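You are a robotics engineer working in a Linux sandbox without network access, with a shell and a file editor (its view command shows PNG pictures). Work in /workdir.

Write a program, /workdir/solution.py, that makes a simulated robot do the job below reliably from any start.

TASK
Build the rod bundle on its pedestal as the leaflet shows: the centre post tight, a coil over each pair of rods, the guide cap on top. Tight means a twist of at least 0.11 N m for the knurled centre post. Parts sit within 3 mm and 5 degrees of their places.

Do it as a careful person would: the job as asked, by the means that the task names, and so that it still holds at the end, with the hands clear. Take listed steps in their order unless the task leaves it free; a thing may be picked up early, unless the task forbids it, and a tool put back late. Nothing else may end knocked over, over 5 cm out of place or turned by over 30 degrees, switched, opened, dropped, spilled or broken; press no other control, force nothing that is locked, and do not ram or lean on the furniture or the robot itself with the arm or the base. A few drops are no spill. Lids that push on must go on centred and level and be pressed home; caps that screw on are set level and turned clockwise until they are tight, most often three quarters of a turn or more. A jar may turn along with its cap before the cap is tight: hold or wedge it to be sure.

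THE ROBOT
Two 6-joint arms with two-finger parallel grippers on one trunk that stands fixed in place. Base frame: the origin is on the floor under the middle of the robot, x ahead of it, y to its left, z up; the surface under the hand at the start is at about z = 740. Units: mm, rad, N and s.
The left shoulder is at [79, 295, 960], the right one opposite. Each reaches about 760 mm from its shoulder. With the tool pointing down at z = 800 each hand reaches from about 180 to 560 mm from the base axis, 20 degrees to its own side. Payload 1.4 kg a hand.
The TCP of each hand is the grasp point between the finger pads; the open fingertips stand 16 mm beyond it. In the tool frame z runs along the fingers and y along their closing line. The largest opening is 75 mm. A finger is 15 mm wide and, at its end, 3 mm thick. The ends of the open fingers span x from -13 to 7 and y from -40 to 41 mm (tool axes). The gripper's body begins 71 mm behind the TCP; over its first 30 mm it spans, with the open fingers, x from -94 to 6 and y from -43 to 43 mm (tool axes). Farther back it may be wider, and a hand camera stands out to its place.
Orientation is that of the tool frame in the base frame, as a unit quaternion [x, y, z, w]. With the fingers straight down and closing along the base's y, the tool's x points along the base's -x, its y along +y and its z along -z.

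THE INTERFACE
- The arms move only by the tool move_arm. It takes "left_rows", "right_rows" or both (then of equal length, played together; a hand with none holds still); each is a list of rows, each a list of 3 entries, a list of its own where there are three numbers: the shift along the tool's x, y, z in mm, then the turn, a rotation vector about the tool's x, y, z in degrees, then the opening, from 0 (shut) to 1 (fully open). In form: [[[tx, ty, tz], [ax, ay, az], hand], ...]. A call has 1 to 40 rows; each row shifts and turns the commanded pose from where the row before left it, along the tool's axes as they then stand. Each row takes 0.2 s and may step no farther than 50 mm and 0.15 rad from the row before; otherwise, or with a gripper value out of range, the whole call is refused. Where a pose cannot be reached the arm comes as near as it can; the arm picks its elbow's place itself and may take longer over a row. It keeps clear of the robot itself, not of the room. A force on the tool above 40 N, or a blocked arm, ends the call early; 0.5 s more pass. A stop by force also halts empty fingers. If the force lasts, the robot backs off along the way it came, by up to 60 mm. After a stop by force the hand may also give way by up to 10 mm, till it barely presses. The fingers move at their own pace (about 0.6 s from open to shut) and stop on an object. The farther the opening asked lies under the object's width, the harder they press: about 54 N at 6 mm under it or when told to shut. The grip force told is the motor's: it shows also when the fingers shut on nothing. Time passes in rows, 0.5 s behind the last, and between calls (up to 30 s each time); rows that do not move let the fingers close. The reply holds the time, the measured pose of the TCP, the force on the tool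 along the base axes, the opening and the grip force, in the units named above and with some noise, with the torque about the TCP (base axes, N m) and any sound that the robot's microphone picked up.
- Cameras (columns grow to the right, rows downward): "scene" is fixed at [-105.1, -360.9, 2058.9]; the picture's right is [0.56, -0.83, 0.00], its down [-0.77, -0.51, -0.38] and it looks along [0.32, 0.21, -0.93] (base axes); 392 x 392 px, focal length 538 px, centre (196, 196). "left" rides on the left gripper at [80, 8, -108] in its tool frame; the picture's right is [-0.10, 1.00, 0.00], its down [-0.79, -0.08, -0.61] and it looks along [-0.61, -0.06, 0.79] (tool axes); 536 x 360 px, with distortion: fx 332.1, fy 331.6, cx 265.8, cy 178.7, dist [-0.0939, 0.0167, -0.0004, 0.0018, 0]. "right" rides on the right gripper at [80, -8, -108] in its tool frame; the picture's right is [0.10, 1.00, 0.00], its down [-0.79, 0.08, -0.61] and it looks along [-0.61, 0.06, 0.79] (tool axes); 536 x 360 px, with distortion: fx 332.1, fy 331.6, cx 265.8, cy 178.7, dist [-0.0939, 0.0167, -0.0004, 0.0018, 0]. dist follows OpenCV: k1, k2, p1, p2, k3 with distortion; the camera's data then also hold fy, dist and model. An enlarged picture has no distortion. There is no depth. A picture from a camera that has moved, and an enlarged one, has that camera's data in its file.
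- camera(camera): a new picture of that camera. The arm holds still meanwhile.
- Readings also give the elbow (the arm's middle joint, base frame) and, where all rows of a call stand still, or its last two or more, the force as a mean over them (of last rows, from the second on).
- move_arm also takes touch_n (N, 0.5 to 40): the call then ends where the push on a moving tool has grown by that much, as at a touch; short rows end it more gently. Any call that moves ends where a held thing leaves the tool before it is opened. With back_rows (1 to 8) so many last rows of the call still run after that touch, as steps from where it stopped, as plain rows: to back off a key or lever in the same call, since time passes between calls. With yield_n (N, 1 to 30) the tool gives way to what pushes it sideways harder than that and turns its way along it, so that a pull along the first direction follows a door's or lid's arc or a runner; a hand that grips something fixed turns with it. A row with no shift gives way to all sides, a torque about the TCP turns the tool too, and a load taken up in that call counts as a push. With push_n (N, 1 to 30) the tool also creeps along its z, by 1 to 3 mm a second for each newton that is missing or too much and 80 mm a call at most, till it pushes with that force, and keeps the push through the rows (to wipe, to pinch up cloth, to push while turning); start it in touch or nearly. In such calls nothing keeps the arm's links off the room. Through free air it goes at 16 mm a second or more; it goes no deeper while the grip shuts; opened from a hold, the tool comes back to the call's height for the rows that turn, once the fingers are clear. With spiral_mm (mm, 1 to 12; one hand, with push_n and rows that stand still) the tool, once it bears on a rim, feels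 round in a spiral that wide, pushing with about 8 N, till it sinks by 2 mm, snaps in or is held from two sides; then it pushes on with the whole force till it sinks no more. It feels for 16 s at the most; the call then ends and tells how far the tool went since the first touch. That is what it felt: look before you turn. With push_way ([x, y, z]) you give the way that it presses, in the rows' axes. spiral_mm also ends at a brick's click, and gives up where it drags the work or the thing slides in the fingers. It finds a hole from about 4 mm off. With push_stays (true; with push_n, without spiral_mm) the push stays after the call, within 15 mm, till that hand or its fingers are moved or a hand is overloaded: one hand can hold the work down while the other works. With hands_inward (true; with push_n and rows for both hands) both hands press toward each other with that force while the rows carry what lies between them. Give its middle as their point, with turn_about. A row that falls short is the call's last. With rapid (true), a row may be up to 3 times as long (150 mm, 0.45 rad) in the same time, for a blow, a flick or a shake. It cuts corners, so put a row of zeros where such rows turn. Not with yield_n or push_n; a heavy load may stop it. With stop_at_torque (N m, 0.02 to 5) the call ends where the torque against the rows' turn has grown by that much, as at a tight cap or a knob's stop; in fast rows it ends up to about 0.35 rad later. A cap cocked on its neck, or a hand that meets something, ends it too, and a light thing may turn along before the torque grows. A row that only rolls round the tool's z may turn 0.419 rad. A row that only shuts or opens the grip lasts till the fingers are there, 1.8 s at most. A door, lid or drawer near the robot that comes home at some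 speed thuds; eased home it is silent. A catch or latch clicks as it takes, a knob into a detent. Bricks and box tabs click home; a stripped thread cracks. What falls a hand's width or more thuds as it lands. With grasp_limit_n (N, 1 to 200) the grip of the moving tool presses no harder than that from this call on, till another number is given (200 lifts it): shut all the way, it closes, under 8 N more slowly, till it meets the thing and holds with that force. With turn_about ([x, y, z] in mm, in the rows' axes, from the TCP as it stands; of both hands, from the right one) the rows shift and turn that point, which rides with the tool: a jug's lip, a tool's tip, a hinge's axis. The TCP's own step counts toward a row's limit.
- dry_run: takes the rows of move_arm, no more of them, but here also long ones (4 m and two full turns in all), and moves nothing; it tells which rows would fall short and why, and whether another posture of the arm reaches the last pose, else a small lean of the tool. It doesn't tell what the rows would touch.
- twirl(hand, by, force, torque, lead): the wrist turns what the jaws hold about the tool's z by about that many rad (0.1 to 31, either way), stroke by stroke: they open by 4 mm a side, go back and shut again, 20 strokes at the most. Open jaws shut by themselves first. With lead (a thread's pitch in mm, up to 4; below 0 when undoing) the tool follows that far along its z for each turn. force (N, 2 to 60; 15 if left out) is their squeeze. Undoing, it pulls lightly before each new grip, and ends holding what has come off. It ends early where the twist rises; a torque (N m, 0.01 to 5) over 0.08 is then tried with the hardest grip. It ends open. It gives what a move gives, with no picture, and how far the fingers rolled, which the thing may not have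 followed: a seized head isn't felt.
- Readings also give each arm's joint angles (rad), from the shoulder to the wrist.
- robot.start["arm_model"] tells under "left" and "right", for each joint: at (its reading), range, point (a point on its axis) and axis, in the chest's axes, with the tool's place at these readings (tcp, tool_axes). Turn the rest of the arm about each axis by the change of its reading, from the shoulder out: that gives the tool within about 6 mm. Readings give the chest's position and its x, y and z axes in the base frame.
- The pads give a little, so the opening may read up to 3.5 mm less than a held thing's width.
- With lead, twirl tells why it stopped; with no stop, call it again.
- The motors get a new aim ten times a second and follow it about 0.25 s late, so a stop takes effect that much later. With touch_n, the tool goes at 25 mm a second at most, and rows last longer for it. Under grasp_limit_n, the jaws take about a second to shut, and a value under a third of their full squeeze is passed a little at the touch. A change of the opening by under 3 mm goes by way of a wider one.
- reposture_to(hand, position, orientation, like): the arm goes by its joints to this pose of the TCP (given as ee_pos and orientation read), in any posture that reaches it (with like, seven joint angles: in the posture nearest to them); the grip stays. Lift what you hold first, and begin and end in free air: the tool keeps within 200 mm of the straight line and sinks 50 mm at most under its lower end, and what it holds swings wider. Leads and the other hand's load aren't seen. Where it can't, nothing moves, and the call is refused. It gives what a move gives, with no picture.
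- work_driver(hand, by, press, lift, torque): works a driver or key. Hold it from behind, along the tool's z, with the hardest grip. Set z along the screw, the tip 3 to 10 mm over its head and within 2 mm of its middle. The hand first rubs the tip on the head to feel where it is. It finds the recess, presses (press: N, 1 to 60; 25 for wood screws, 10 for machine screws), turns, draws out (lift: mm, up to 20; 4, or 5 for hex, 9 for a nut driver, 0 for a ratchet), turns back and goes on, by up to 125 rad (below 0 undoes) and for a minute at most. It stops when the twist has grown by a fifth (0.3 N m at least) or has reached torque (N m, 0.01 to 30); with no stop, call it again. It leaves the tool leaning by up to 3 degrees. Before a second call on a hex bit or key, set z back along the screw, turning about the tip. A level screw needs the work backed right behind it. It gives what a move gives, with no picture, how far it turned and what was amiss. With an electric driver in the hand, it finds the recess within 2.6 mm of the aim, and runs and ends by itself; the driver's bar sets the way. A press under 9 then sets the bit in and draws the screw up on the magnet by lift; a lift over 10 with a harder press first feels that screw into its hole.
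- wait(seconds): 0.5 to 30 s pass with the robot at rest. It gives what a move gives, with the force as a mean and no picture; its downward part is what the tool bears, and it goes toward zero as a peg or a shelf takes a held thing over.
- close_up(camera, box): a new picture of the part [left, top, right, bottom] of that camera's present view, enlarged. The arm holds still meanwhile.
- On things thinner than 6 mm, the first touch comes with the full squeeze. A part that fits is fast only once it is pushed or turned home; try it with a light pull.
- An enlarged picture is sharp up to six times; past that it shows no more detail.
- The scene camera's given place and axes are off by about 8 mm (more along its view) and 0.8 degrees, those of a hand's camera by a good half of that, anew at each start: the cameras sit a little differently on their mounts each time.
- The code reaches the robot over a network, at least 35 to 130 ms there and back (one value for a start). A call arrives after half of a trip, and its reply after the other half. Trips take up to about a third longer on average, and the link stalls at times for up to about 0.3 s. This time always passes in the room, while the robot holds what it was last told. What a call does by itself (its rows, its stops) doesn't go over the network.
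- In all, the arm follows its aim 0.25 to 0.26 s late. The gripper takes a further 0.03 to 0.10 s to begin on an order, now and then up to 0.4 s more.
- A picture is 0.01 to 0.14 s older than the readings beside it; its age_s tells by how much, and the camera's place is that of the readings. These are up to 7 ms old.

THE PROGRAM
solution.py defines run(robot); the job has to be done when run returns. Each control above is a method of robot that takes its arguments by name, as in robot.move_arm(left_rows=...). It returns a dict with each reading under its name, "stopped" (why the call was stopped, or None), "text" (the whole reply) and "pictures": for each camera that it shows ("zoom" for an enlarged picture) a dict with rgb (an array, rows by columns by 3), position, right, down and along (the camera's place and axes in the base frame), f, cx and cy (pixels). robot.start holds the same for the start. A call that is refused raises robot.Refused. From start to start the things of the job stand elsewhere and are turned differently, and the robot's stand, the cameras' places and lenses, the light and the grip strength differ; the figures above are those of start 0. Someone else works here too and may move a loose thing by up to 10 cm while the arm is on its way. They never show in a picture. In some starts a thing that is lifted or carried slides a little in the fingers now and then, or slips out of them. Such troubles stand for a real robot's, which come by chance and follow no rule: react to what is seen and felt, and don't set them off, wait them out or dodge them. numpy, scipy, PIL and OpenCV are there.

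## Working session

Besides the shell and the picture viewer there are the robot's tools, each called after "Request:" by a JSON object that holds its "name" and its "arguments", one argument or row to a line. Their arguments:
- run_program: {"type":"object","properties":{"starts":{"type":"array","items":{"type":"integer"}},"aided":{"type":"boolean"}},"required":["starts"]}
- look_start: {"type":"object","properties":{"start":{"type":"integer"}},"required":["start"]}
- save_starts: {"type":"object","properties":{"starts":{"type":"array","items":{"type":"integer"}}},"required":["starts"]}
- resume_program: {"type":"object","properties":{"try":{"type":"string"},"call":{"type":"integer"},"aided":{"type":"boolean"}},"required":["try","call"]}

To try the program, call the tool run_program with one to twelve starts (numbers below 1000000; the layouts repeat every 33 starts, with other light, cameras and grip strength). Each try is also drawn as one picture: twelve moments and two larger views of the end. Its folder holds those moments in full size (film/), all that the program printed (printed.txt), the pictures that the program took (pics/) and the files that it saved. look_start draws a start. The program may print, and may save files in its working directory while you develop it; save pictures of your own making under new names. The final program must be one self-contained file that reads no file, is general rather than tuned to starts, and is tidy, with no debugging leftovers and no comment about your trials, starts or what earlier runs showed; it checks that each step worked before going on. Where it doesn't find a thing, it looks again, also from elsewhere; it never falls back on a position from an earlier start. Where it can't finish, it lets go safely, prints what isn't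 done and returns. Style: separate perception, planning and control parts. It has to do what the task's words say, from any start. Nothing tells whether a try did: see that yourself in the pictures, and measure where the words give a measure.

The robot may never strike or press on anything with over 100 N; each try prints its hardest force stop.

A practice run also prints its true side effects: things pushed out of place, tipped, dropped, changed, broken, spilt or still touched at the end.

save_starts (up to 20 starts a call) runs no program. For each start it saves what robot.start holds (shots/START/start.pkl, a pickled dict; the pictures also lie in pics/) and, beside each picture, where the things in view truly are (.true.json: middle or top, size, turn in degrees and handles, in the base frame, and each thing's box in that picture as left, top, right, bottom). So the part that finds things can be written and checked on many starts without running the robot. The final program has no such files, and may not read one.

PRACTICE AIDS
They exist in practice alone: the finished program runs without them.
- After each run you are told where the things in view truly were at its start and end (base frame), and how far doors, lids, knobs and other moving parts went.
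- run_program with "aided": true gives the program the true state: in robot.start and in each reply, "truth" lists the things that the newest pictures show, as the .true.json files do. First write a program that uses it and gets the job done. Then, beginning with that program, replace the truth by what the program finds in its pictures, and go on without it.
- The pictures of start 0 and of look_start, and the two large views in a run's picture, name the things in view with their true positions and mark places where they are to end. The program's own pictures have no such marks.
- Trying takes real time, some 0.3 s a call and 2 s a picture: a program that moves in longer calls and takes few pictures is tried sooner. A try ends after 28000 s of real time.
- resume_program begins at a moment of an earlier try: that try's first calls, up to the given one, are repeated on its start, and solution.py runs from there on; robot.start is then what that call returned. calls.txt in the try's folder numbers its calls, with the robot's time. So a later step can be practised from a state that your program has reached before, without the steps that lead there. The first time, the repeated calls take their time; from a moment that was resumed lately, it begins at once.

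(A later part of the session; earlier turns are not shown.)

```bash
cd /workdir; sed -n 380,720p src/f_planning.py
```

```text
    for seat in seats:
        seat.rods = sorted(rods, key=lambda rod: distance(rod.middle, seat.pose[:3, 3]))[:2]
    return sorted(seats, key=lambda seat: seat.pose[:3, 3] @ (-1, 0.3, 0))


@dataclass
class Grasp:
    cost: float
    arm: "Arm"
    frame: np.ndarray  # of the tool, in the part's frame
    width: float
    opening: float


def working_costs(scene, arm, tools, heights, opening, part=None):
    """What it costs to work at each tool pose and straight above it; infinite without reach or room."""
    _, first, same = np.unique(np.rint(tools[:, :3] * (300, 300, 300, 3)).reshape(-1, 12) + 0.0, axis=0,
                               return_index=True, return_inverse=True)
    tools, costs = tools[first], np.full(len(first), np.inf)
    q = arm.kinematics.joints(rise(heights)[:, None] @ tools)
    margin = arm.kinematics.margin(q).min(0)
    good = np.flatnonzero((margin > 0.07) & (tools[:, 2, 2] < 0.1))
    spheres = hand_spheres(arm, q[:, good], opening)
    room, tight = scene.gap_to_things(spheres, [part]).min(0), gap_to_table(spheres).min(0)
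    if part is not None:
        tight = np.minimum(tight, (part.distance(spheres[..., :3]) - spheres[..., 3]).min((0, 2)))
    lean = angle_between(tools[good, :3, 2], -UP)
    cost = (0.22 / margin[good]) ** 2 + 10 / np.maximum(room, 0.1) + 2 / np.maximum(tight, 0.1) + (lean / 0.8) ** 2
    costs[good] = np.where((room > 1.2) & (tight > 0.8), cost + arm.reluctance(q[-1, good]), np.inf)
    return costs[same.ravel()]


def sight_costs(scene, arm, tools, point, part=None):
    """What it costs that the camera, at each tool pose, sees a point badly or not at all."""
    cameras = tools @ arm.mount
    seen = apply(inverse(cameras), [point])[:, 0]
    gaps = scene.sight_gaps(cameras[:, :3, 3], [point], [part])[:, 0]
    upward = -seen[:, 1] / seen[:, 2]
    return np.interp(upward, (0.25, 0.43, 0.47, 0.51, 0.55), (0, 0.8, 2, 5, 20)) + 0.4 * np.clip(6 - gaps, 0, 8)


def seating_costs(scene, arm, seat, frames, width):
    """Costs for each way to hold a part, each like turn of its seat, and each drop."""
    tools = (seat.pose @ seat.shape.alike @ frames[:, None]).reshape(-1, 4, 4)
    costs = np.stack([working_costs(scene, arm, tools, np.array([drop, seat.clear_height(drop)]), width + RELEASE)
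                      + (drop / 30) ** 2 for drop in seat.drops], -1)
    good = np.isfinite(costs).any(1)
    lever = distance(apply(tools[good], [-np.array(Kinematics.TCP)])[:, 0, :2], seat.mouth[:2])
    costs[good] += (sight_costs(scene, arm, rise(seat.entry) @ tools[good], seat.mouth) + (lever / 60) ** 2)[:, None]
    return costs.reshape(len(frames), len(seat.shape.alike), -1)


def all_grasps(arms, shape):
    return [Grasp(grip.cost, arm, frame, grip.width, Gripper.FULL)
            for arm in arms for grip in shape.grips for frame in grip.frames()]


def batches(grasps):
    """Grasps in groups of the same arm and width, each with its frames."""
    for arm, width in {(grasp.arm, grasp.width): None for grasp in grasps}:
        batch = [grasp for grasp in grasps if grasp.arm is arm and grasp.width == width]
        yield arm, width, batch, np.array([grasp.frame for grasp in batch])


def that_take(scene, grasps, part):
    """Those of the grasps that can take a part as it lies, with the cost of that added."""
    found = []
    for arm, width, batch, frames in batches([] if scene.is_covered(part) else grasps):
        openings = np.minimum(width + np.array([24, 16, 10]), Gripper.FULL)
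        costs = np.array([working_costs(scene, arm, part.pose @ frames, np.array([0, 20, LIFT]), opening, part)
                          + 12 / (opening - width) for opening in openings])
        found += [replace(grasp, cost=grasp.cost + cost.min(), opening=openings[np.argmin(cost)])
                  for grasp, cost in zip(batch, costs.T) if np.isfinite(cost.min())]
    return found


def that_seat(scene, grasps, seat):
    """Those of the grasps that can bring a part to a seat, with the cost of that added."""
    found = []
    for arm, width, batch, frames in batches(grasps):
        costs = seating_costs(scene, arm, seat, frames, width).min((1, 2))
        found += [replace(grasp, cost=grasp.cost + cost) for grasp, cost in zip(batch, costs) if np.isfinite(cost)]
    return found


def cheapest(grasps):
    return min(grasps, key=lambda grasp: grasp.cost, default=Grasp(np.inf, None, None, 0, 0))


def plan_hover(grasp, part):
    """Joint angles from which the hand comes down on a part: over all of it, if that is within reach."""
    goal, kinematics = part.pose @ grasp.frame, grasp.arm.kinematics
    over = apply(part.pose, part.shape.corners)[:, 2].max() + 18 - apply(goal, PAD)[2]
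    q = kinematics.joints(rise(np.linspace(max(over, LIFT), LIFT, 4)) @ goal)
    return q[np.argmax(kinematics.margin(q) > 0.05)]


def plan_seating(scene, arm, seat):
    """The held part, described in that like turn which suits the seat best; the drop; and their cost."""
    costs = seating_costs(scene, arm, seat, inverse(arm.held.pose)[None], arm.width)[0]
    best, drop = np.unravel_index(np.argmin(costs), costs.shape)
    alike = seat.shape.alike[best]
    both = np.kron(np.eye(2), alike[:3, :3])
    held = replace(arm.held, pose=arm.held.pose @ inverse(alike), cov=both @ arm.held.cov @ both.T)
    return held, seat.drops[drop], costs.min()


def free_spots(scene, shape, near):
    """Bare places on the table with room for a part, the nearest to a point first."""
    spots = scene.spots[scene.spots[:, 3] > shape.size / 2 + 12, :3]
    spots = spots[scene.gap_to_things(np.c_[spots, 0 * spots[:, 0] + shape.size / 2][:, None]) > 20]
    chosen = []
    for spot in spots[np.argsort(distance(spots, near))]:
        if len(chosen) < 14 and all(distance(spot, other) > 55 for other in chosen):
            chosen.append(spot)
    return chosen


def resting_seats(scene, shape, near):
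    """Where a part may be set down upright, to be taken anew."""
    if shape is ROD:
        return [Seat(ROD, rack, shift(place - UP * RACK.DEPTH), RACK.DEPTH) for rack in scene.loose(RACK)
                for place in RACK.PLACES
                if all(distance(rod.pose[:3, 3], apply(rack.pose, place)) > 25 for rod in scene.loose(ROD))]
    return [Seat(shape, None, shift(spot - shape.foot) @ turned) for spot in free_spots(scene, shape, near)
            for turned in resting(range(0, 180, 30) if shape is COIL else (0,))]


def plan_laying_down(scene, arm, onward=()):
    """A pose of the tool at which the held part, however it sits in the fingers, just touches a bare spot.

    If it can be, the part then lies so that one of the onward grasps can take it."""
    shape = arm.held.shape
    yaw, pitch = grid(range(-150, 181, 30), range(-40, 81, 5))
    hands = hand_down(yaw * DEG, pitch * DEG)
    parts = apply(hands, np.vstack(arm.held.pieces()))
    heights = parts.mean(1)[:, 2] - parts[..., 2].min(1)
    spots = free_spots(scene, shape, (arm.tool[:3, 3] + (280, 0, TABLE_Z)) / 2)[:8]
    if not spots:
        raise Setback("there is no bare spot on the table")
    tools = np.vstack([shift(spot - np.c_[parts.mean(1)[:, :2], parts[..., 2].min(1)]) @ hands for spot in spots])
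    costs = np.tile(heights - heights.min(), len(spots))
    low = costs < 25
    costs[low] += working_costs(scene, arm, tools[low], np.array([0, LIFT]), arm.width + RELEASE)
    costs[~low] = np.inf
    best = [i for i in np.argsort(costs)[:40] if costs[i] < costs.min() + 8]
    if not best:
        raise Setback(f"the {shape.name} can't be laid down")
    after = [min(cheapest(that_take(scene, onward, Thing(shape, tools[i] @ arm.held.pose))).cost, 60) for i in best]
    return tools[best[np.argmin(costs[best] + after)]]


def plan_delivery(scene, grasps, onward, seat):
    """The best of the grasps for a seat, and the seat to go to with it: that one or a resting place.

    Onward are all the grasps that could bring a part to the seat."""
    best = cheapest(that_seat(scene, grasps, seat)), seat
    least = cheapest(onward).cost
    if best[0].cost > cheapest(grasps).cost + least + RELAY + 5:
        onward = [grasp for grasp in onward if grasp.cost < least + 4]
        rests = [(cheapest(that_take(scene, onward, Thing(seat.shape, rest.pose))).cost + RELAY, rest)
                 for rest in resting_seats(scene, seat.shape, seat.pose[:3, 3] * (0.8, 0.5, 1))]
        for cost, rest in sorted(rests, key=lambda entry: entry[0]):
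            if cost + cheapest(grasps).cost + 2 < best[0].cost:
                first = cheapest(that_seat(scene, grasps, rest))
                if first.cost + cost < best[0].cost:
                    best = replace(first, cost=first.cost + cost), rest
    return best


def plan_fetch(scene, arms, parts, seat):
    """Which of the parts to take for a seat, and how.  The last resort is a grasp to move a part to a better spot."""
    grasps = all_grasps(arms, seat.shape)
    onward = that_seat(scene, grasps, seat)
    least = cheapest(onward).cost
    options = [(cheapest(that_take(scene, onward, part)), part) for part in parts]
    for part in parts:
        if min(grasp.cost for grasp, _ in options) > least + RELAY + 8:
            possible = that_take(scene, grasps, part)
            options.append((plan_delivery(scene, possible, onward, seat)[0], part))
            options.append((replace(cheapest(possible), cost=cheapest(possible).cost + 100), part))
    return min(options, key=lambda option: option[0].cost)


@dataclass
class Push:
    cost: float = np.inf
    arm: "Arm" = None
    touch: np.ndarray = None  # the pose of the tool where the fingers meet the part
    way: np.ndarray = None
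    length: float = 0.0
    opening: float = 0.0      # open fingers pass the part instead, then shut on it and draw it back

    def pose(self, along):
        return shift(along * self.way) @ self.touch


def plan_push(scene, arms, part, point, way, length):
    """The best way for shut fingers to push a part so far, along a level line through a point of it."""
    yaw, pitch, lean = grid(np.arange(0, 360, 20), np.arange(-45, 76, 15), np.arange(-45, 46, 15))
    hands = shift(point) @ hand_down(yaw * DEG, pitch * DEG) @ turn("x", lean * DEG) @ shift(-TIP)
    pushes = [Push()]
    for arm in arms:
        tools = shift(-way * (part.shape.size + 20)) @ hands[arm.kinematics.margin(arm.kinematics.joints(hands)) > 0]
        fingers = arm.gripper.spheres(0.0)
        fingers = fingers[fingers[:, 2] > -15]
        for _ in range(12 if len(tools) else 0):
            centres = apply(tools, fingers[:, :3])
            gaps = part.distance(centres) - fingers[:, 3]
            tools = shift(np.outer(gaps.min(1), way)) @ tools
        if len(tools):
            contacts = centres[np.arange(len(tools)), gaps.argmin(1)]
            costs = (np.linalg.norm(np.cross(contacts - point, way), axis=1) / 2.5) ** 2 + 10 * abs(gaps.min(1))
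            costs += working_costs(scene, arm, shift(-RUN_UP * way) @ tools, np.array([0, 20, LIFT]), 0.0, part)
            costs += sight_costs(scene, arm, rise(20.0) @ shift(-RUN_UP * way) @ tools, part.middle, part)
            for along in np.linspace(0, length, 2 + int(length / 20))[1:]:
                good = np.flatnonzero(costs < 60)
                q = arm.kinematics.joints(shift(along * way) @ tools[good])
                free = scene.gap_to_things(hand_spheres(arm, q, 0.0), [part]) > 1
                costs[good] += np.where(free & (arm.kinematics.margin(q) > 0.05), 0, 60)
            if costs.min() < 60:
                pushes.append(Push(costs.min(), arm, tools[np.argmin(costs)], way, length))
    return min(pushes, key=lambda push: push.cost)


def plan_correction(scene, arms, seat, extra):
    """The push that a coil or the cap needs to sit well, if any.  A coil can't be pushed outward."""
    (farthest, most), part, offset = seat.shape.limits, seat.part, seat.offset
    if seat.shape is COIL:
        if abs(seat.skew) > most:
            end = apply(part.pose, (COIL.OUTER, -np.sign(seat.skew) * PAIR_HALF, 11 - COIL.HALF))
            return plan_push(scene, arms, part, end, -seat.pose[:3, 0], 22 * abs(seat.skew) + extra)
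        point, back = apply(part.pose, (3, 0, 11 - COIL.HALF)), -np.maximum(offset, (0, -np.inf, 0))
    else:
        point, back = apply(part.pose, -UP * CAP.DISC / 2), -offset
    if np.linalg.norm(offset) > farthest and np.linalg.norm(back) > 1:
        return plan_push(scene, arms, part, point, seat.pose[:3, :3] @ unit(back), np.linalg.norm(back) + extra)
    return None


def plan_pulls(scene, arm, rod):
    """Ways for the fingers to slide along the table over an end of a lying rod, and to draw it out."""
    opening, length = 2 * ROD.RADIUS + 10, 20.0
    yaw, pitch, overlap = grid((-15, 0, 15, 165, 180, 195), np.arange(-50, 51, 10), (3, 6, 12, 25))
    fingers = arm.gripper.spheres(opening)
    for end in (rod.pose[:3, 3], apply(rod.pose, UP * (ROD.TAPER + 2))):
        way = unit((rod.middle - end) * (1, 1, 0))
        hands = hand_down(np.arctan2(way[1], way[0]) + yaw * DEG, pitch * DEG)
        tools = shift(end + np.outer(overlap, way)) @ hands @ shift(-TIP)
        tools = rise(1.5 - gap_to_table(carried(tools, fingers[fingers[:, 2] > 0]))) @ tools
        costs = 20 / overlap + np.mean([working_costs(scene, arm, shift(-back * way) @ tools, heights, opening, rod)
                                        for back, heights in ((0, np.zeros(1)), (12, np.zeros(1)),
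                                                              (length + RUN_UP, np.array([0, 20, LIFT])),
                                                              (DRAW, np.array([0, LIFT])))], axis=0)
        if np.isfinite(costs.min()):
            yield Push(costs.min(), arm, shift(-length * way) @ tools[np.argmin(costs)], way, length, opening)


def plan_freeing(scene, arms, part):
    """A push or a pull that takes a part away from what hems it in.  A rod may first be pushed along itself."""
    spheres, options = part.shape.spheres(part.pose), []
    for way in circle(1, (0, 0, 0), 12):
        gaps = scene.gap_to_things(carried(shift(np.outer(np.arange(0, 61, 4), way)), spheres + (0, 0, 3, 0)), [part])
        reach = min(distance(part.middle + 60 * way, arm.kinematics.base) for arm in arms)
        if gaps.min() > min(gaps[0], 0) - 2.5:
            options.append((3 * (gaps[0] - gaps.min()) - gaps[-1] + max(reach - 480, 0) / 5, way, 60.0))
    options, pushes = sorted(options, key=lambda option: option[0])[:6], [Push()]
    if part.shape is ROD and part.middle[2] < TABLE_Z + 8:
        pushes += [replace(pull, cost=pull.cost - 40) for arm in arms for pull in plan_pulls(scene, arm, part)]
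        options += [(60 - length, sign * unit(part.pose[:3, 2] * (1, 1, 0)), length)
                    for sign in (1, -1) for length in (14.0, 20.0, 30.0)]
    for cost, way, length in options:
        push = plan_push(scene, arms, part, np.r_[part.middle[:2], max(part.middle[2], TABLE_Z + 6)], way, length)
        pushes.append(replace(push, cost=push.cost + cost))
    return min(pushes, key=lambda push: push.cost)


def side_view(scene, arm, thing, point, unlike, slant=0.7, ranges=(190, 240, 320)):
    """Joint angles for an open look at a point of a thing, from other sides than the given ways of looking."""
    q, ways = viewpoints(scene, arm, point, ranges)
    if not len(q):
        raise Setback("no place to look from")
    eyes = (arm.kinematics.tool(q) @ arm.mount)[:, :3, 3]
    axis = np.linspace(2 * thing.middle - thing.top, thing.top, 5)
    hidden = scene.sight_gaps(eyes, axis, [thing, *scene.rods_in(thing)]) < 2
    costs = (sum(8 * np.maximum(0.7 - angle_between(ways, way), 0) for way in unlike) + distance(eyes, point) / 80
             + 6 * hidden.mean(1) + 4 * abs(angle_between(ways, -UP) - slant) + 0.5 * distance(q, arm.joints)
             + arm.reluctance(q))
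    return q[np.argmin(costs)]


def plan_search(scene, arms):
    """The arm and the joint angles that show most of where a missing part may lie, and how well they show each cell."""
    cells = scene.CELLS
    chances = scene.chances * scene.on_table(cells) * (scene.gaps_at(cells) > 0)
    likeliest = cells[np.argmax(np.exp(-(distance(cells[:, None], cells) / 100) ** 2) @ chances)]
    options = []
    for arm in arms:
        for point in (likeliest, 0.7 * likeliest + 0.3 * cells.mean(0)):
            for joints in spread_out(viewpoints(scene, arm, point, (280, 360))[0], 25):
                view = scene.unhidden(arm.reseat(arm.first_view, joints))
                clear = (view.shows(cells) * np.interp(distance(cells, view.eye), (330, 600), (1, 0))
                         * np.interp(angle_between(view.eye - cells, UP), (0.6, 1.2), (1, 0)))
                gain = clear @ chances * np.exp(-0.08 * (distance(joints, arm.joints) + arm.reluctance(joints)))
                options.append((gain, arm, joints, np.maximum(clear, 0.4 * (distance(cells, likeliest) < 100))))
    if not options:
        raise Setback("no place to look from")
    return max(options, key=lambda option: option[0])[1:]


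def plan_look(scene, arms, parts, point, unlike):
    """The arm and the joint angles that show most of some fitted parts and of what they stand on."""
    options = [(np.inf, None, None)]
    for rank, arm in enumerate(arms):
        view, (q, _) = arm.reseat(arm.first_view, arm.joints), viewpoints(scene, arm, point, (190, 240, 300))
        for joints in spread_out(q, 40):
            view.camera = arm.kinematics.tool(joints) @ arm.mount
            counts = np.array([len(visible_edges(scene.singled_out(view, thing).among(scene.all_but(thing)),
                                                 thing.shape, thing.pose)) for thing in parts + scene.bases])
            gain = np.sqrt(counts[:len(parts)].clip(0, 80)).mean() + min(counts[len(parts):].sum(), 150) / 35
            cost = (rank + 0.4 * distance(joints, arm.joints) + distance(view.eye, point) / 100 + arm.reluctance(joints)
                    + sum(6 * max(0.5 - angle_between(point - view.eye, way), 0) for way in unlike))
            options.append((cost - gain, arm, joints))
    _, arm, joints = min(options, key=lambda option: option[0])
    if arm is None:
        raise Setback("no place to look from")
    return arm, joints


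def plan_stroke(scene, arms, post):
    """The longest clockwise turn that a hand can give the post: the arm, and its tool's poses in order."""
    strokes = []
    for arm in arms:
        for pitch in range(0, 41, 10):
            tools = post.pose @ replace(POST.grips[0], spins=range(360, -360, -STROKE_STEP), pitches=(pitch,)).frames()
            good = working_costs(scene, arm, tools, np.array([0, LIFT]), POST.LOOSE, post) < 7
            ends = np.flatnonzero(np.diff(np.r_[0, good, 0]))
            strokes += [(b - a - pitch / 5, arm, tools[a:b]) for a, b in zip(ends[::2], ends[1::2]) if b - a > 5]
    if not strokes:
        raise Setback("no hand can turn the post")
    return max(strokes, key=lambda stroke: stroke[0])[1:]
```

```bash
cd /workdir; cat src/g_control.py
```

```text
# =====================================================================================
# Control
# =====================================================================================
class Stopped(Setback):
    """The robot ended a move early."""


class Cramped(Stopped):
    """The robot kept a hand off its own body."""


class Arm:
    """One arm with its hand and camera.  Poses are the true ones, as far as the calibration knows them."""

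    FRICTION = np.array([0.15, 0.45, 0.2, 0.25, 0.2, 0.15]) * DEG  # how far each motor trails its command
    BACKLASH = np.array([0.15, 0.03, 0.0, 0.02, 0.06, 0.07]) * DEG  # how far each link trails its motor
    STIFFNESS = np.array([80, 80, 80, 10, 10, 10]) * 1000.0         # N mm per rad

    def __init__(self, robot, side):
        self.robot, self.side = robot, side
        self.kinematics = Kinematics(side)
        self.motors, self.slack, self.lead, self.brace = None, np.zeros(6), np.zeros(6), np.zeros(6)
        self.read(robot.start)
        self.wanted = self.goal = self.joints
        self.shunned = []  # postures in which the present step has had a setback
        self.first_view = View(robot.start["pictures"][side], None)
        self.given_mount = inverse(self.kinematics.ideal_tool(self.motors)) @ camera_pose(robot.start["pictures"][side])
        self.mount = self.given_mount
        self.gripper = Gripper(self.mount[:3, 3])
        self.opening = self.width
        self.palette = self.held = None
        self.gripped = 0.0  # the opening at which the held thing was taken
        self.bearing = 0.0  # the weight that hangs in the hand

    # ---- readings
    def read(self, reply):
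        angles = np.delete(reply[self.side + "_joint angles"], 2)
        self.read_motors(pose(self.kinematics.ideal_tool(angles)[:3, :3], reply[self.side + "_ee_pos"]))
        self.width = reply[self.side + "_grip_width"]
        self.moment = np.array(reply[self.side + "_moment"])

    def read_motors(self, reading):
        motors = self.kinematics.ideal_joints(reading)
        if self.motors is not None:
            self.slack = np.clip(self.slack + self.motors - motors, -self.BACKLASH, self.BACKLASH)
        self.motors = motors

    @property
    def joints(self):
        return self.motors + self.slack

    @property
    def tool(self):
        return self.kinematics.tool(self.joints)

    @property
    def load(self):
        """The held thing in the world's frame."""
        return replace(self.held, pose=self.tool @ self.held.pose)

    @property
    def holds(self):
        """Whether the fingers still have what they took."""
        return self.held is not None and self.width > 0.6 * self.gripped

    def reluctance(self, q):
        """The cost of going back to where things went wrong."""
        return sum(6 * np.exp(-(distance(q, old) / 0.35) ** 2) for old in self.shunned)

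    def raised(self, swing, yaw=0.0, pitch=15 * DEG, radius=260.0, height=290.0):
        """Joint angles for the hand high over the table; swing and yaw count toward the other arm."""
        kinematics = self.kinematics
        place = kinematics.base * (1, 1, 0) + (radius, 0, TABLE_Z + height)
        q = kinematics.ideal_joints(shift(place) @ hand_down(kinematics.sign * yaw, pitch))
        return q + np.eye(6)[0] * swing

    # ---- pictures
    def look(self, point=None, mm=None):
        """A picture of the whole view, or of so many mm around a point, with the hand masked out."""
        focal, size = self.first_view.focal, np.array(self.first_view.hidden.shape[::-1])
        box = np.r_[0, 0, size]
        if point is not None:
            local = apply(inverse(self.tool @ self.mount), point)
            flat = local[:2] / max(local[2], 1)
            centre = flat * (1 - 0.08 * min(flat @ flat, 1)) * focal + self.first_view.centre
            half = np.clip(mm * focal / max(local[2], 1) / size[1], 1 / 6, 1) * size / 2
            centre = np.clip(centre, half, size - half)
            box = np.r_[centre - half, centre + half]
        picture = self.robot.close_up(camera=self.side, box=[int(round(b)) for b in box])["pictures"]["zoom"]
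        self.read_motors(camera_pose(picture) @ inverse(self.given_mount))
        return self.reseat(View(picture, None), self.joints)

    def reseat(self, view, joints):
        """A view of this hand's camera, placed by the present calibration."""
        view, tool = copy(view), self.kinematics.tool(joints)
        view.camera, view.hidden = tool @ self.mount, 0 * view.hidden
        return view.without([apply(tool, piece) for piece in self.gripper.pieces(self.width)])

    # ---- moves
    def anchor(self):
        """Takes up what the arm is off its aim, so that the next move is reckoned from where it is."""
        self.wanted = self.joints

    def send(self, rows, may_stop=False, **options):
        for first in range(0, len(rows), 40):
            try:
                reply = self.robot.move_arm(**{self.side + "_rows": rows[first:first + 40]}, **options)
            except self.robot.Refused as refusal:
                raise Setback(f"a move was refused: {refusal}")
            self.read(reply)
            if reply["stopped"] or "short by" in reply["text"]:
                self.wanted, self.lead = self.joints, np.zeros(6)
                if may_stop:
                    return reply
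                if "robot's body" in reply["text"]:
                    raise Cramped("the hand came too near the robot's body")
                raise Stopped(reply["stopped"] or "a pose was out of reach")
        return reply

    def sag(self, q):
        """How far the soft joints give under the weight in the hand."""
        if not self.bearing:
            return np.zeros(6)
        heights = apply(self.kinematics.ideal_tool(q + 1e-4 * np.eye(7, 6)), [self.held.middle])[:, 0, 2]
        return self.bearing * (heights[:6] - heights[6]) / 1e-4 / self.STIFFNESS

    def rows(self, path, rest=0, pace=1):
        """Rows for a path of joint angles.  Each joint is led by what friction, backlash and load hold it back."""
        commands = [self.wanted + self.lead + self.brace]
        for q in path:
            most = self.FRICTION + self.BACKLASH
            self.lead = np.clip(self.lead + 2 * (q - self.wanted), -most, most)
            self.wanted, self.brace = q, self.sag(q)
            command = q + self.lead + self.brace
            for step in joint_line(self.kinematics, commands[-1], command, 48 * pace, 0.145 * pace):
                commands.extend(elbow_line(commands[-1], step))
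        tools = self.kinematics.ideal_tool(np.array(commands + commands[-1:] * rest))
        return [[move[:3].tolist(), (move[3:] / DEG).tolist(), float(np.clip(self.opening / Gripper.FULL, 0, 1))]
                for move in untwist(inverse(tools[:-1]) @ tools[1:])]

    def follow(self, path, rest=0, **options):
        return self.send(self.rows(path, rest, 3 if options.get("rapid") else 1), **options)

    def travel(self, scene, goal, opening=None):
        """Goes to joint angles by a free route.  The fingers may take another opening once they have room."""
        self.goal = goal
        self.anchor()
        height = height_to_clear(scene, self, self.width if opening is None else opening)
        if height:
            self.straight(rise(height) @ self.tool)
            self.anchor()
        self.opening = self.opening if opening is None else opening
        path = [self.wanted]
        for leg in plan_route(scene, self, goal):
            for q in leg[::-1][::2][::-1]:
                path.extend(joint_line(self.kinematics, path[-1], q, 44 if self.held is None else 36, 0.14))
            path.append(path[-1])
        try:
            self.follow(paced(scene, self, path))
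            note("arrived", len(path) - 1, len(paced(scene, self, path)), self.tool[:3, 3] - self.kinematics.tool(goal)[:3, 3])
        except Stopped:
            reached = int(np.argmin(distance(path, self.joints)))
            self.follow(path[max(reached - 4, 0):max(reached, 1)][::-1], may_stop=True)
            raise

    def straight(self, goal, step=10.0, **options):
        """Moves the tool in a straight line from where it was last sent."""
        return self.follow(tool_line(self.kinematics, self.kinematics.tool(self.wanted), goal, step), **options)

    def settle(self, goal, tolerance=1.0, point=(0, 0, 0), tries=4):
        """Corrects until a point of the tool's frame is so near its place at the goal."""
        for _ in range(tries):
            if distance(apply(self.tool, point), apply(goal, point)) < tolerance:
                return
            self.anchor()
            self.straight(goal, 4.0)

    def peck(self, aim):
        """Brings the held thing down from a little above a pose of the tool, and presses it down lightly."""
        depth, force = self.held.shape.peck
        start, above = self.kinematics.tool(self.wanted), rise(12.0) @ aim
        corners = [start, above, rise(-depth) @ aim]
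        if start[2, 3] < above[2, 3] - 3:
            corners.insert(1, rise(above[2, 3] - start[2, 3]) @ start)
        self.bearing = self.held.shape.weight
        rows = self.rows(np.vstack([tool_line(self.kinematics, a, b, 4.1 if b is corners[-1] else 8.1)
                                    for a, b in zip(corners, corners[1:])]))
        self.bearing -= force
        self.send(rows + self.rows([self.wanted]))

    def relax(self):
        """Stops pressing on, or bearing, what the hand touches."""
        self.bearing = 0.0
        self.follow([self.joints])

    def set_opening(self, opening, **options):
        self.opening = float(opening)
        self.follow([], rest=1, **options)
```

```bash
cd /workdir; ls runs | tail -30; grep -v " see: \| tip: \|arrived" runs/043_start99/notes.txt | cut -c1-170 | sed -n 20,90p; cat runs/043_start99/printed.txt | cut -c1-200 | tail -20
```

```text
039_start116
040_start102
040_start107
040_start111
041_start101
041_start103
041_start107
041_start119
041_start123
041_start127
042_start101
042_start104
042_start105
042_start106
042_start109
042_start127
042_start128
042_start131
043_start100
043_start110
043_start112
043_start113
043_start114
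043_start118
043_start121
043_start122
043_start125
043_start126
043_start130
043_start99
[66 111s] place: collar [370.5 -66.6 806. ] 0 1.11
[69 117s] held: collar [369.8 -63.  837. ] tilt 0.8 sc 0.81/190 [ 1.2  0.   0.6 -0.2  0.2 -0.1]
[70 120s] peck: [ 0.1  0.4 -6.9] [-0.1  0.2 -1.9]
[71 120s] sink: [ 0.6  0.4 -0.2] 0.00 [0.6 0.1 0.4]
[75 124s] confirm: collar [370.2 -66.7 805.3] tilt 0.5 sc 0.85/241 [-0.3 -0.1 -0.2 -0.3 -0.5 -0. ] 0.17 True 0.62
checkpoint 75
[77 131s] inspect: post [ 410.1 -161.7  762.7] tilt 61.9 sc 0.99/97
[77 131s] grasp: right cost 14.9 w 22/32 pitch 70 h 15 post [ 410.1 -161.7  762.7] tilt 61.9 sc 0.99/80
[79 143s] above: post [ 408.8 -161.7  764.2] tilt 61.1 sc 0.92/95 [-0.9  1.6  0.6  0.4 -0.8  0. ]
[83 148s] closed: 20.80 [ 0.1  0.5 -1.2  0.4 -0.1 -0.3]
[85 150s] place: post [370.  -66.6 830.8] 0 10.12
[87 159s] held: post [373.2 -63.9 896.6] tilt 0.6 sc 0.88/84 [ 1.5  0.2  1.6 -0.1 -0.2  0.4]
[88 161s] peck: [-0.4 -0.3 -5.2] [-0.6  0.7  4.9]
[92 164s] confirm: post [370.7 -66.7 863.1] tilt 0.2 sc 0.32/36 [ 0.7 -0.2  0.3  0.1  0.3 -0. ] 0.54 False 0.02
[94 171s] confirm: post [369.7 -66.5 862.4] tilt 0.4 sc 0.48/42 [-0.1  0.  -0.4  0.1  0.1 -0. ] 0.54 True 0.05
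[96 175s] confirm: post [370.  -66.6 863.6] tilt 0.4 sc 0.31/31 [ 0.3 -0.   0.8  0.2  0.  -0. ] 0.54 True 0.12
[98 181s] confirm: post [369.7 -66.4 862. ] tilt 0.6 sc 0.55/52 [-0.  -0.  -0.8 -0.1 -0.1 -0. ] 0.54 True 0.03
[100 185s] confirm: post [369.5 -66.7 862.8] tilt 0.6 sc 0.39/38 [-0.1 -0.1 -0.   0.2 -0.1  0. ] 0.54 True 0.03
[102 188s] confirm: post [370.  -66.2 862.4] tilt 0.5 sc 0.22/24 [ 0.2  0.2 -0.4 -0.1  0.1 -0. ] 0.54 True 0.00
Setback: the post isn't in its place
[105 195s] search: 
[108 204s] inspect: post [437.4  -5.9 778.1] tilt 7.0 sc 0.44/49
[108 204s] inspect: post [437.4  -5.9 778.1] tilt 7.0 sc 0.44/49
[110 208s] inspect1: post [423.2   4.8 771. ] tilt 153.6 sc 0.92/180
[110 208s] inspect2: post [423.2   4.8 771. ] tilt 153.6 sc 0.92/180
[110 208s] push: right 5.36 [-0.7  0.7  0. ] 60.00 [ 0. -0. -1.] [-0.8  0.6 -0. ]
[118 226s] pushed: [-2.4  0.4 -1.7] [ 2.5  3.  -2.4]
Setback: the post had to be pushed clear
[123 237s] search: 
[125 243s] inspect: post [312.    9.1 750. ] tilt 89.3 sc 0.97/122
[126 252s] push: right 17.17 [1.  0.3 0. ] 60.00 [ 0.3 -0.2 -0.9] [ 0.2 -1.   0.3]
[134 266s] pushed: [1.4 2.1 1.1] [-1.8 -1.8  1.3]
Setback: the post had to be pushed clear
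[139 277s] search: 
[141 279s] inspect: post [333.9  -2.2 750.9] tilt 90.0 sc 0.97/66
Setback: the post is out of the fingers' reach
[144 292s] inspect: post [336.3  -2.1 751. ] tilt 90.2 sc 0.87/68
[144 292s] inspect: post [336.3  -2.1 751. ] tilt 90.2 sc 0.87/68
Setback: the post is out of the fingers' reach
[147 304s] search: 
[150 314s] inspect: post [348.9  12.8 777.4] tilt 1.4 sc 0.23/25
[150 314s] inspect: post [348.9  12.8 777.4] tilt 1.4 sc 0.23/25
[152 318s] inspect1: post [390.9 -28.7 763.5] tilt 136.4 sc 0.47/22
[152 318s] inspect2: post [390.9 -28.7 763.5] tilt 136.4 sc 0.47/22
Setback: the post isn't where it was
[155 329s] search: 
[158 340s] inspect: post [357.7  -0.2 769.4] tilt 59.7 sc 0.00/0
[158 340s] inspect: post [357.7  -0.2 769.4] tilt 59.7 sc 0.00/0
[160 345s] inspect1: post [350.4 -12.3 757.4] tilt 120.0 sc 0.00/0
[160 345s] inspect2: post [350.4 -12.3 757.4] tilt 120.0 sc 0.00/0
Setback: the post isn't where it was
real 497 sim 344.7 calls 160 {'move_arm': 322, 'close_up': 78}
Setback: the post isn't in its place
Setback: the post had to be pushed clear
Setback: the post had to be pushed clear
Setback: the post is out of the fingers' reach
Setback: the post is out of the fingers' reach
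Setback: the post isn't where it was
Setback: the post isn't where it was
Traceback (most recent call last):
  File "solution.py", line 3027, in run
    rest(job)
    ~~~~^^^^^
  File "solution.py", line 2999, in rest
    job.persist(job.screw_on if shape is POST else job.fit,seat); checkpoint(job)
    ~~~~~~~~~~~^^^^^^^^^^^^^^^^^^^^^^^^^^^^^^^^^^^^^^^^^^^^^^^^^
  File "solution.py", line 2852, in persist
    raise Unfinished(reason)
<run_path>.Unfinished: the post isn't where it was
real 497 sim 344.7 calls 160 {'move_arm': 322, 'close_up': 78}
```

```bash
cd /workdir; cat dev/hooks.py; cat dev/m6.py; cat dev/q45.py; cat dev/lib.py; cat dev/sub.py; cat dev/show.py
```

```text
# ---------------- development only
import pickle, time, traceback, sys, io, zlib, base64
np.set_printoptions(precision=2,suppress=True,linewidth=200)
class Tap:
    def __init__(s,robot): s.robot=robot; s.Refused=robot.Refused; s.start=robot.start; s.n=0; s.log=[]; s.truth={}; s.t=0; s.see(robot.start)
    def see(s,r):
        s.t=r.get('t',s.t)
        if 'truth' in r: s.last_truth=r['truth']
    def __getattr__(s,name):
        if name.startswith('_') or name in('last_truth',): raise AttributeError(name)
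        def call(**kw):
            s.n+=1; t=time.time(); r=getattr(s.robot,name)(**kw); s.see(r); SPENT[name]=SPENT.get(name,0)+round(time.time()-t,2)
            r['real']=time.time()-t; s.log.append((name,kw,r))
            if r.get('stopped') or 'short' in r.get('text','') or (name!='close_up' and set(kw)-{'left_rows','right_rows'} and VERBOSE): print(f'   [{s.n}] {name}',{k:v for k,v in kw.items() if 'rows' not in k},'STOP:',r.get('stopped'),'|',' / '.join(l for l in r['text'].split('\n') if not l.startswith(('left_','right_','chest','t:')))[:400])
            return r
        return call
import builtins
_LOG=[]
def print(*a,**k):
    text=' '.join(str(x) for x in a)
    if 'ROBOT' in globals() and isinstance(ROBOT,Tap):
        if not _LOG: _LOG.append(open('notes.txt','w',buffering=1))
        _LOG[0].write(text+'\n')
        if text.startswith(('[','checkpoint','   [')): return
    builtins.print(*a,**k)
VERBOSE=False; SPENT={}
NOTES=[]
class _P(pickle.Pickler):
    def persistent_id(s,o):
        if isinstance(o,Tap): return 'robot'
        for n in('PEDESTAL','RACK','LEAFLET','COLLAR','POST','ROD','COIL','CAP'):
            if o is globals()[n]: return n
        if isinstance(o,type) and globals().get(o.__name__) is o and o.__module__==Job.__module__: return o.__name__
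    def reducer_override(s,o):
        if not isinstance(o,type) and type(o).__module__==Job.__module__ and hasattr(o,'__dict__') and not callable(o):
            d=o.__dict__
            if isinstance(o,View): d=dict(d,image=s.__dict__.setdefault('half',{}).setdefault(id(d['image']),d['image'].astype(np.float16)))
            return (object.__new__,(type(o),),d)
        return NotImplemented
def dumps(o):
    f=io.BytesIO(); _P(f).dump(o); return f.getvalue()
def loads(b,robot=None):
    class U(pickle.Unpickler):
        def persistent_load(s,p): return robot if p=='robot' else globals()[p]
    return U(io.BytesIO(b)).load()
def _fix(s,d):
    s.__dict__.update(d); s.image=s.image.astype(np.float32)
View.__setstate__=_fix
View.__copy__=lambda s:(lambda o:(o.__dict__.update(s.__dict__),o)[1])(object.__new__(View))
def save(name,o): open(name,'wb').write(dumps(o))
_MEM=[None]
_read=Arm.read
def _reading(s,r): _read(s,r); s.force=np.array(r[s.side+'_wrist_force'])
Arm.read=_reading
def remember(x=None):
    if x is not None: _MEM[0]=x
    return _MEM[0]
def note(tag,*a):
    if tag=='before': return
    out=[]
    for x in a:
        if isinstance(x,View): NOTES.append((tag,ROBOT.n,x,next((y for y in a if isinstance(y,Thing)),None),[y for y in a if isinstance(y,tuple)]))
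        elif isinstance(x,tuple): pass
        elif isinstance(x,Thing): out.append(f'{x.shape.name} {x.middle.round(1)} tilt {x.tilt/DEG:.1f} sc {x.score:.2f}/{x.found}')
        elif isinstance(x,Grasp):
            z=x.frame[:3,2]; out.append(f'{x.arm.side} cost {x.cost:.1f} w {x.width:.0f}/{x.opening:.0f} pitch {np.arctan2(np.hypot(z[0],z[1]),-z[2])/DEG*(1 if x.frame[2,0]<=0 else -1):.0f} h {apply(x.frame,PAD)[2]:.0f}')
        elif isinstance(x,np.ndarray) and x.shape==(6,): out.append(str(np.r_[x[:3],x[3:]/DEG].round(1)))
        elif isinstance(x,np.ndarray): out.append(str(x.round(1)))
        elif isinstance(x,float): out.append(f'{x:.2f}')
        else: out.append(str(x))
    print(f'[{ROBOT.n} {ROBOT.t:.0f}s] {tag}:',' '.join(out))
def finish(robot,t0):
    save('notes.pkl',NOTES); pickle.dump((robot.start,[(n,k,{a:b for a,b in r.items() if a!='pictures'}) for n,k,r in robot.log]),open('log.pkl','wb'))
    print('real',round(time.time()-t0),'sim',robot.t,'calls',robot.n,{k:round(v) for k,v in SPENT.items()})
def begin(robot,resume=None):
    global ROBOT
    ROBOT=robot=Tap(robot)
    if resume:
        robot.n,job=loads(open(resume,'rb').read(),robot)
        return robot,job
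    return robot,Job(robot)
def checkpoint(job): save(f'job_{ROBOT.n}.pkl',(ROBOT.n,job)); print('checkpoint',ROBOT.n)
def rest(job,shapes=None):
    for shape in shapes or (COLLAR,POST,ROD,COIL,CAP):
        if shape not in job.seats: job.seats[shape]=plan_seats(job.scene,job.arms,shape)
        for seat in job.seats[shape]:
            if seat.part is None:
                job.persist(job.screw_on if shape is POST else job.fit,seat); checkpoint(job)
        if shape is ROD and COIL not in job.seats:
            gone=job.persist(job.roll_call); print('ROLL',len(gone))
            for seat in gone: job.persist(job.fit,seat)
    job.persist(job.look_over)
    job.persist(job.leave)
    print('BUILT')
def inject(drops):
    """drops: {(shape name, number of the carry): share of the way}"""
    travel,take,count,todo=Arm.travel,Job.take,{},[]
    def taking(job,grasp,part):
        take(job,grasp,part); k=count[part.shape.name]=count.get(part.shape.name,0)+1
        todo[:]=[drops[part.shape.name,k]] if (part.shape.name,k) in drops else []
    def dropping(arm,scene,goal,opening=None):
        if todo and arm.held is not None:
            f=todo.pop()
            T=arm.kinematics.tool(arm.joints+(goal-arm.joints)*f); top=max(T[2,3],arm.tool[2,3],arm.kinematics.tool(goal)[2,3]+(25 if 0.4<f<1 else 0))
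            if f>0: travel(arm,scene,arm.kinematics.joints(rise(top-T[2,3])@T))
            arm.set_opening(arm.width+8); arm.set_opening(0); note('DROPPED',f,arm.load)
            raise Stopped('dropped on purpose')
        travel(arm,scene,goal,opening)
    Arm.travel,Job.take=dropping,taking
def run(robot):
    t0=time.time(); robot,job=begin(robot,'/workdir/runs/033_start63/job_239.pkl')
    try:
        rest(job)
    except Exception: traceback.print_exc(file=sys.stdout)
    finish(robot,t0)
exec(open('/workdir/dev/lib.py').read())
start,log=pickle.load(open('runs/042_start127/log.pkl','rb'))
cps=sorted(glob.glob('runs/042_start127/job_3*.pkl')); print(cps)
n,job=loads(open([c for c in cps if int(c[-7:-4])<350][-1],'rb').read(),None)
arm=job.arms[1]; sc=job.scene
for c in (354,355,360,361,394,395,396):
    r=log[c-1][2]; arm.read(r); q=arm.joints
    S=hand_spheres(arm,q,63.); d=sc.body_distance(S[:,:3])-S[:,3]; i=np.argmin(d)
    Ti=arm.kinematics.ideal_tool(arm.motors); G=carried(Ti,arm.gripper.spheres(63.)); di=sc.body_distance(G[:,:3])-G[:,3]
    L=job.arms[0]; L.read(r); SL=hand_spheres(L,L.joints,75.); dd=(distance(S[:,None,:3],SL[:,:3])-S[:,None,3]-SL[:,3]).min()
    print(c,r['right_ee_pos'],arm.tool[:3,3],'x',arm.tool[:3,0],'body',d.min().round(1),S[i],'ideal',di.min().round(1),G[np.argmin(di)],'other',dd.round(0))
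import glob,pickle,sys,time,os,json
for _f in sorted(glob.glob('/workdir/src/*.py')): exec(compile(open(_f).read(),_f,'exec'))
np.set_printoptions(precision=2,suppress=True,linewidth=220)
def draw(v,th,sc=1.5,gam=.7,im=None):
    if im is None:
        im=cv2.resize((255*(np.clip(v.image,0,255)/255.)**gam).astype('uint8'),None,fx=sc,fy=sc,interpolation=cv2.INTER_CUBIC)
        cs,_=cv2.findContours(cv2.resize(v.hidden,None,fx=sc,fy=sc,interpolation=cv2.INTER_NEAREST),cv2.RETR_LIST,cv2.CHAIN_APPROX_NONE); cv2.drawContours(im,cs,-1,(90,90,255),1)
    if th is None: return im
    E=visible_edges(v,th.shape,th.pose)
    if len(E)==0: return im
    q,n,w=match_edges(v,th.pose,E,3); p=v.project(apply(th.pose,E[:,:3])); e=((q-p)*n).sum(1)
    for p,e,w in zip(p,e,w): cv2.circle(im,tuple(int(x) for x in (p+.5)*sc),1,(0,255,0) if abs(e)<1.2 and w>.3 else (255,0,0),-1)
    return im
def label(im,t,at=(4,14)): cv2.putText(im,t,at,cv2.FONT_HERSHEY_SIMPLEX,.45,(255,255,0),1); return im
def sheet(ims,cols,out='v/a.png'):
    h=max(i.shape[0] for i in ims);w=max(i.shape[1] for i in ims); W=np.zeros((h*((len(ims)+cols-1)//cols),w*cols,3),'uint8')
    for j,i in enumerate(ims): W[j//cols*h:j//cols*h+i.shape[0],j%cols*w:j%cols*w+i.shape[1]]=i
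    cv2.imwrite(out,W[:,:,::-1])
def learn(make,p,data,rounds=4,fixed=(),sig=1.):
    """make(p,D)->shape; data: dicts v,th(prior). shared dimensions"""
    names=list(p)
    for rnd in range(rounds):
        H=np.diag([1e9 if n in fixed else sig**-2 for n in names]);b=np.zeros(len(p))
        for D in data:
            v=D['v']; M=make(p,D); th=fit_edges(v,Thing(M,D['th'].pose,D['cov'])); D['th']=th; T=th.pose; c=apply(inverse(T),v.eye)
            E0=M.edges(c); Ev=visible_edges(v,M,T)
            if len(Ev)<12: continue
            vis=(abs(E0[:,None,:3]-Ev[None,:,:3]).sum(2)<1e-9).any(1)
            q,n,w=match_edges(v,T,E0[vis],5 if rnd<rounds-2 else 3)
            res=lambda T,E:((q-v.project(apply(T,E[vis][:,:3])))*n).sum(1)
            e=res(T,E0); Es=[make({**p,k:p[k]+1e-4},D).edges(c) for k in names]
            if any(len(E)!=len(E0) for E in Es): continue
            Jp=np.array([(res(T,E)-e)/1e-4 for E in Es]).T; Jt=np.array([(res(T@twist(1e-5*x),E0)-e)/1e-5 for x in np.eye(6)]).T
            W=np.sqrt(w/(1+(e/(3 if rnd<rounds-2 else 1.2))**2)**2); Jp*=W[:,None];Jt*=W[:,None];e=e*W
            K=np.linalg.solve(Jt.T@Jt+np.linalg.inv(D['cov']),Jt.T@Jp); H+=Jp.T@Jp-Jp.T@Jt@K; b-=Jp.T@e-K.T@(Jt.T@e)
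        p={k:p[k]+x for k,x in zip(names,np.linalg.solve(H,b))}
    print({k:round(float(x),2) for k,x in p.items()},'score',np.mean([D['th'].score for D in data]).round(3)); return p
def sub(cls):
    def make(p,D=None):
        s=cls.__new__(cls); s.__dict__.update(p); s.__init__(); return s
    return make
def reading_pose(r,side): return pose(Rotation.from_quat(r[side+'_orientation']).as_matrix(),r[side+'_ee_pos'])
exec(open('/workdir/dev/hooks.py').read())
def sub(p,*pairs):
    s=open(p).read()
    for a,b in pairs:
        assert s.count(a)==1,(p,a,s.count(a))
        s=s.replace(a,b)
    open(p,'w').write(s)
def between(p,a,b,new):
    s=open(p).read(); i=s.index(a); j=s.index(b,i) if b else len(s)
    open(p,'w').write(s[:i]+new+s[j:])
exec(open('/workdir/dev/lib.py').read())
N=loads(open(sys.argv[1]+'/notes.pkl','rb').read())
if len(sys.argv)>2:
    lo,hi=map(int,sys.argv[2].split('-')); N=[n for n in N if lo<=n[1]<=hi]
if len(sys.argv)>3: N=[n for n in N if n[0] in sys.argv[3].split(',')]
sheet([label(draw(v,th,1.),f'{n} {tag} {th.score if th else 0:.2f}') for tag,n,v,th,*_ in N[:12]],3)
```

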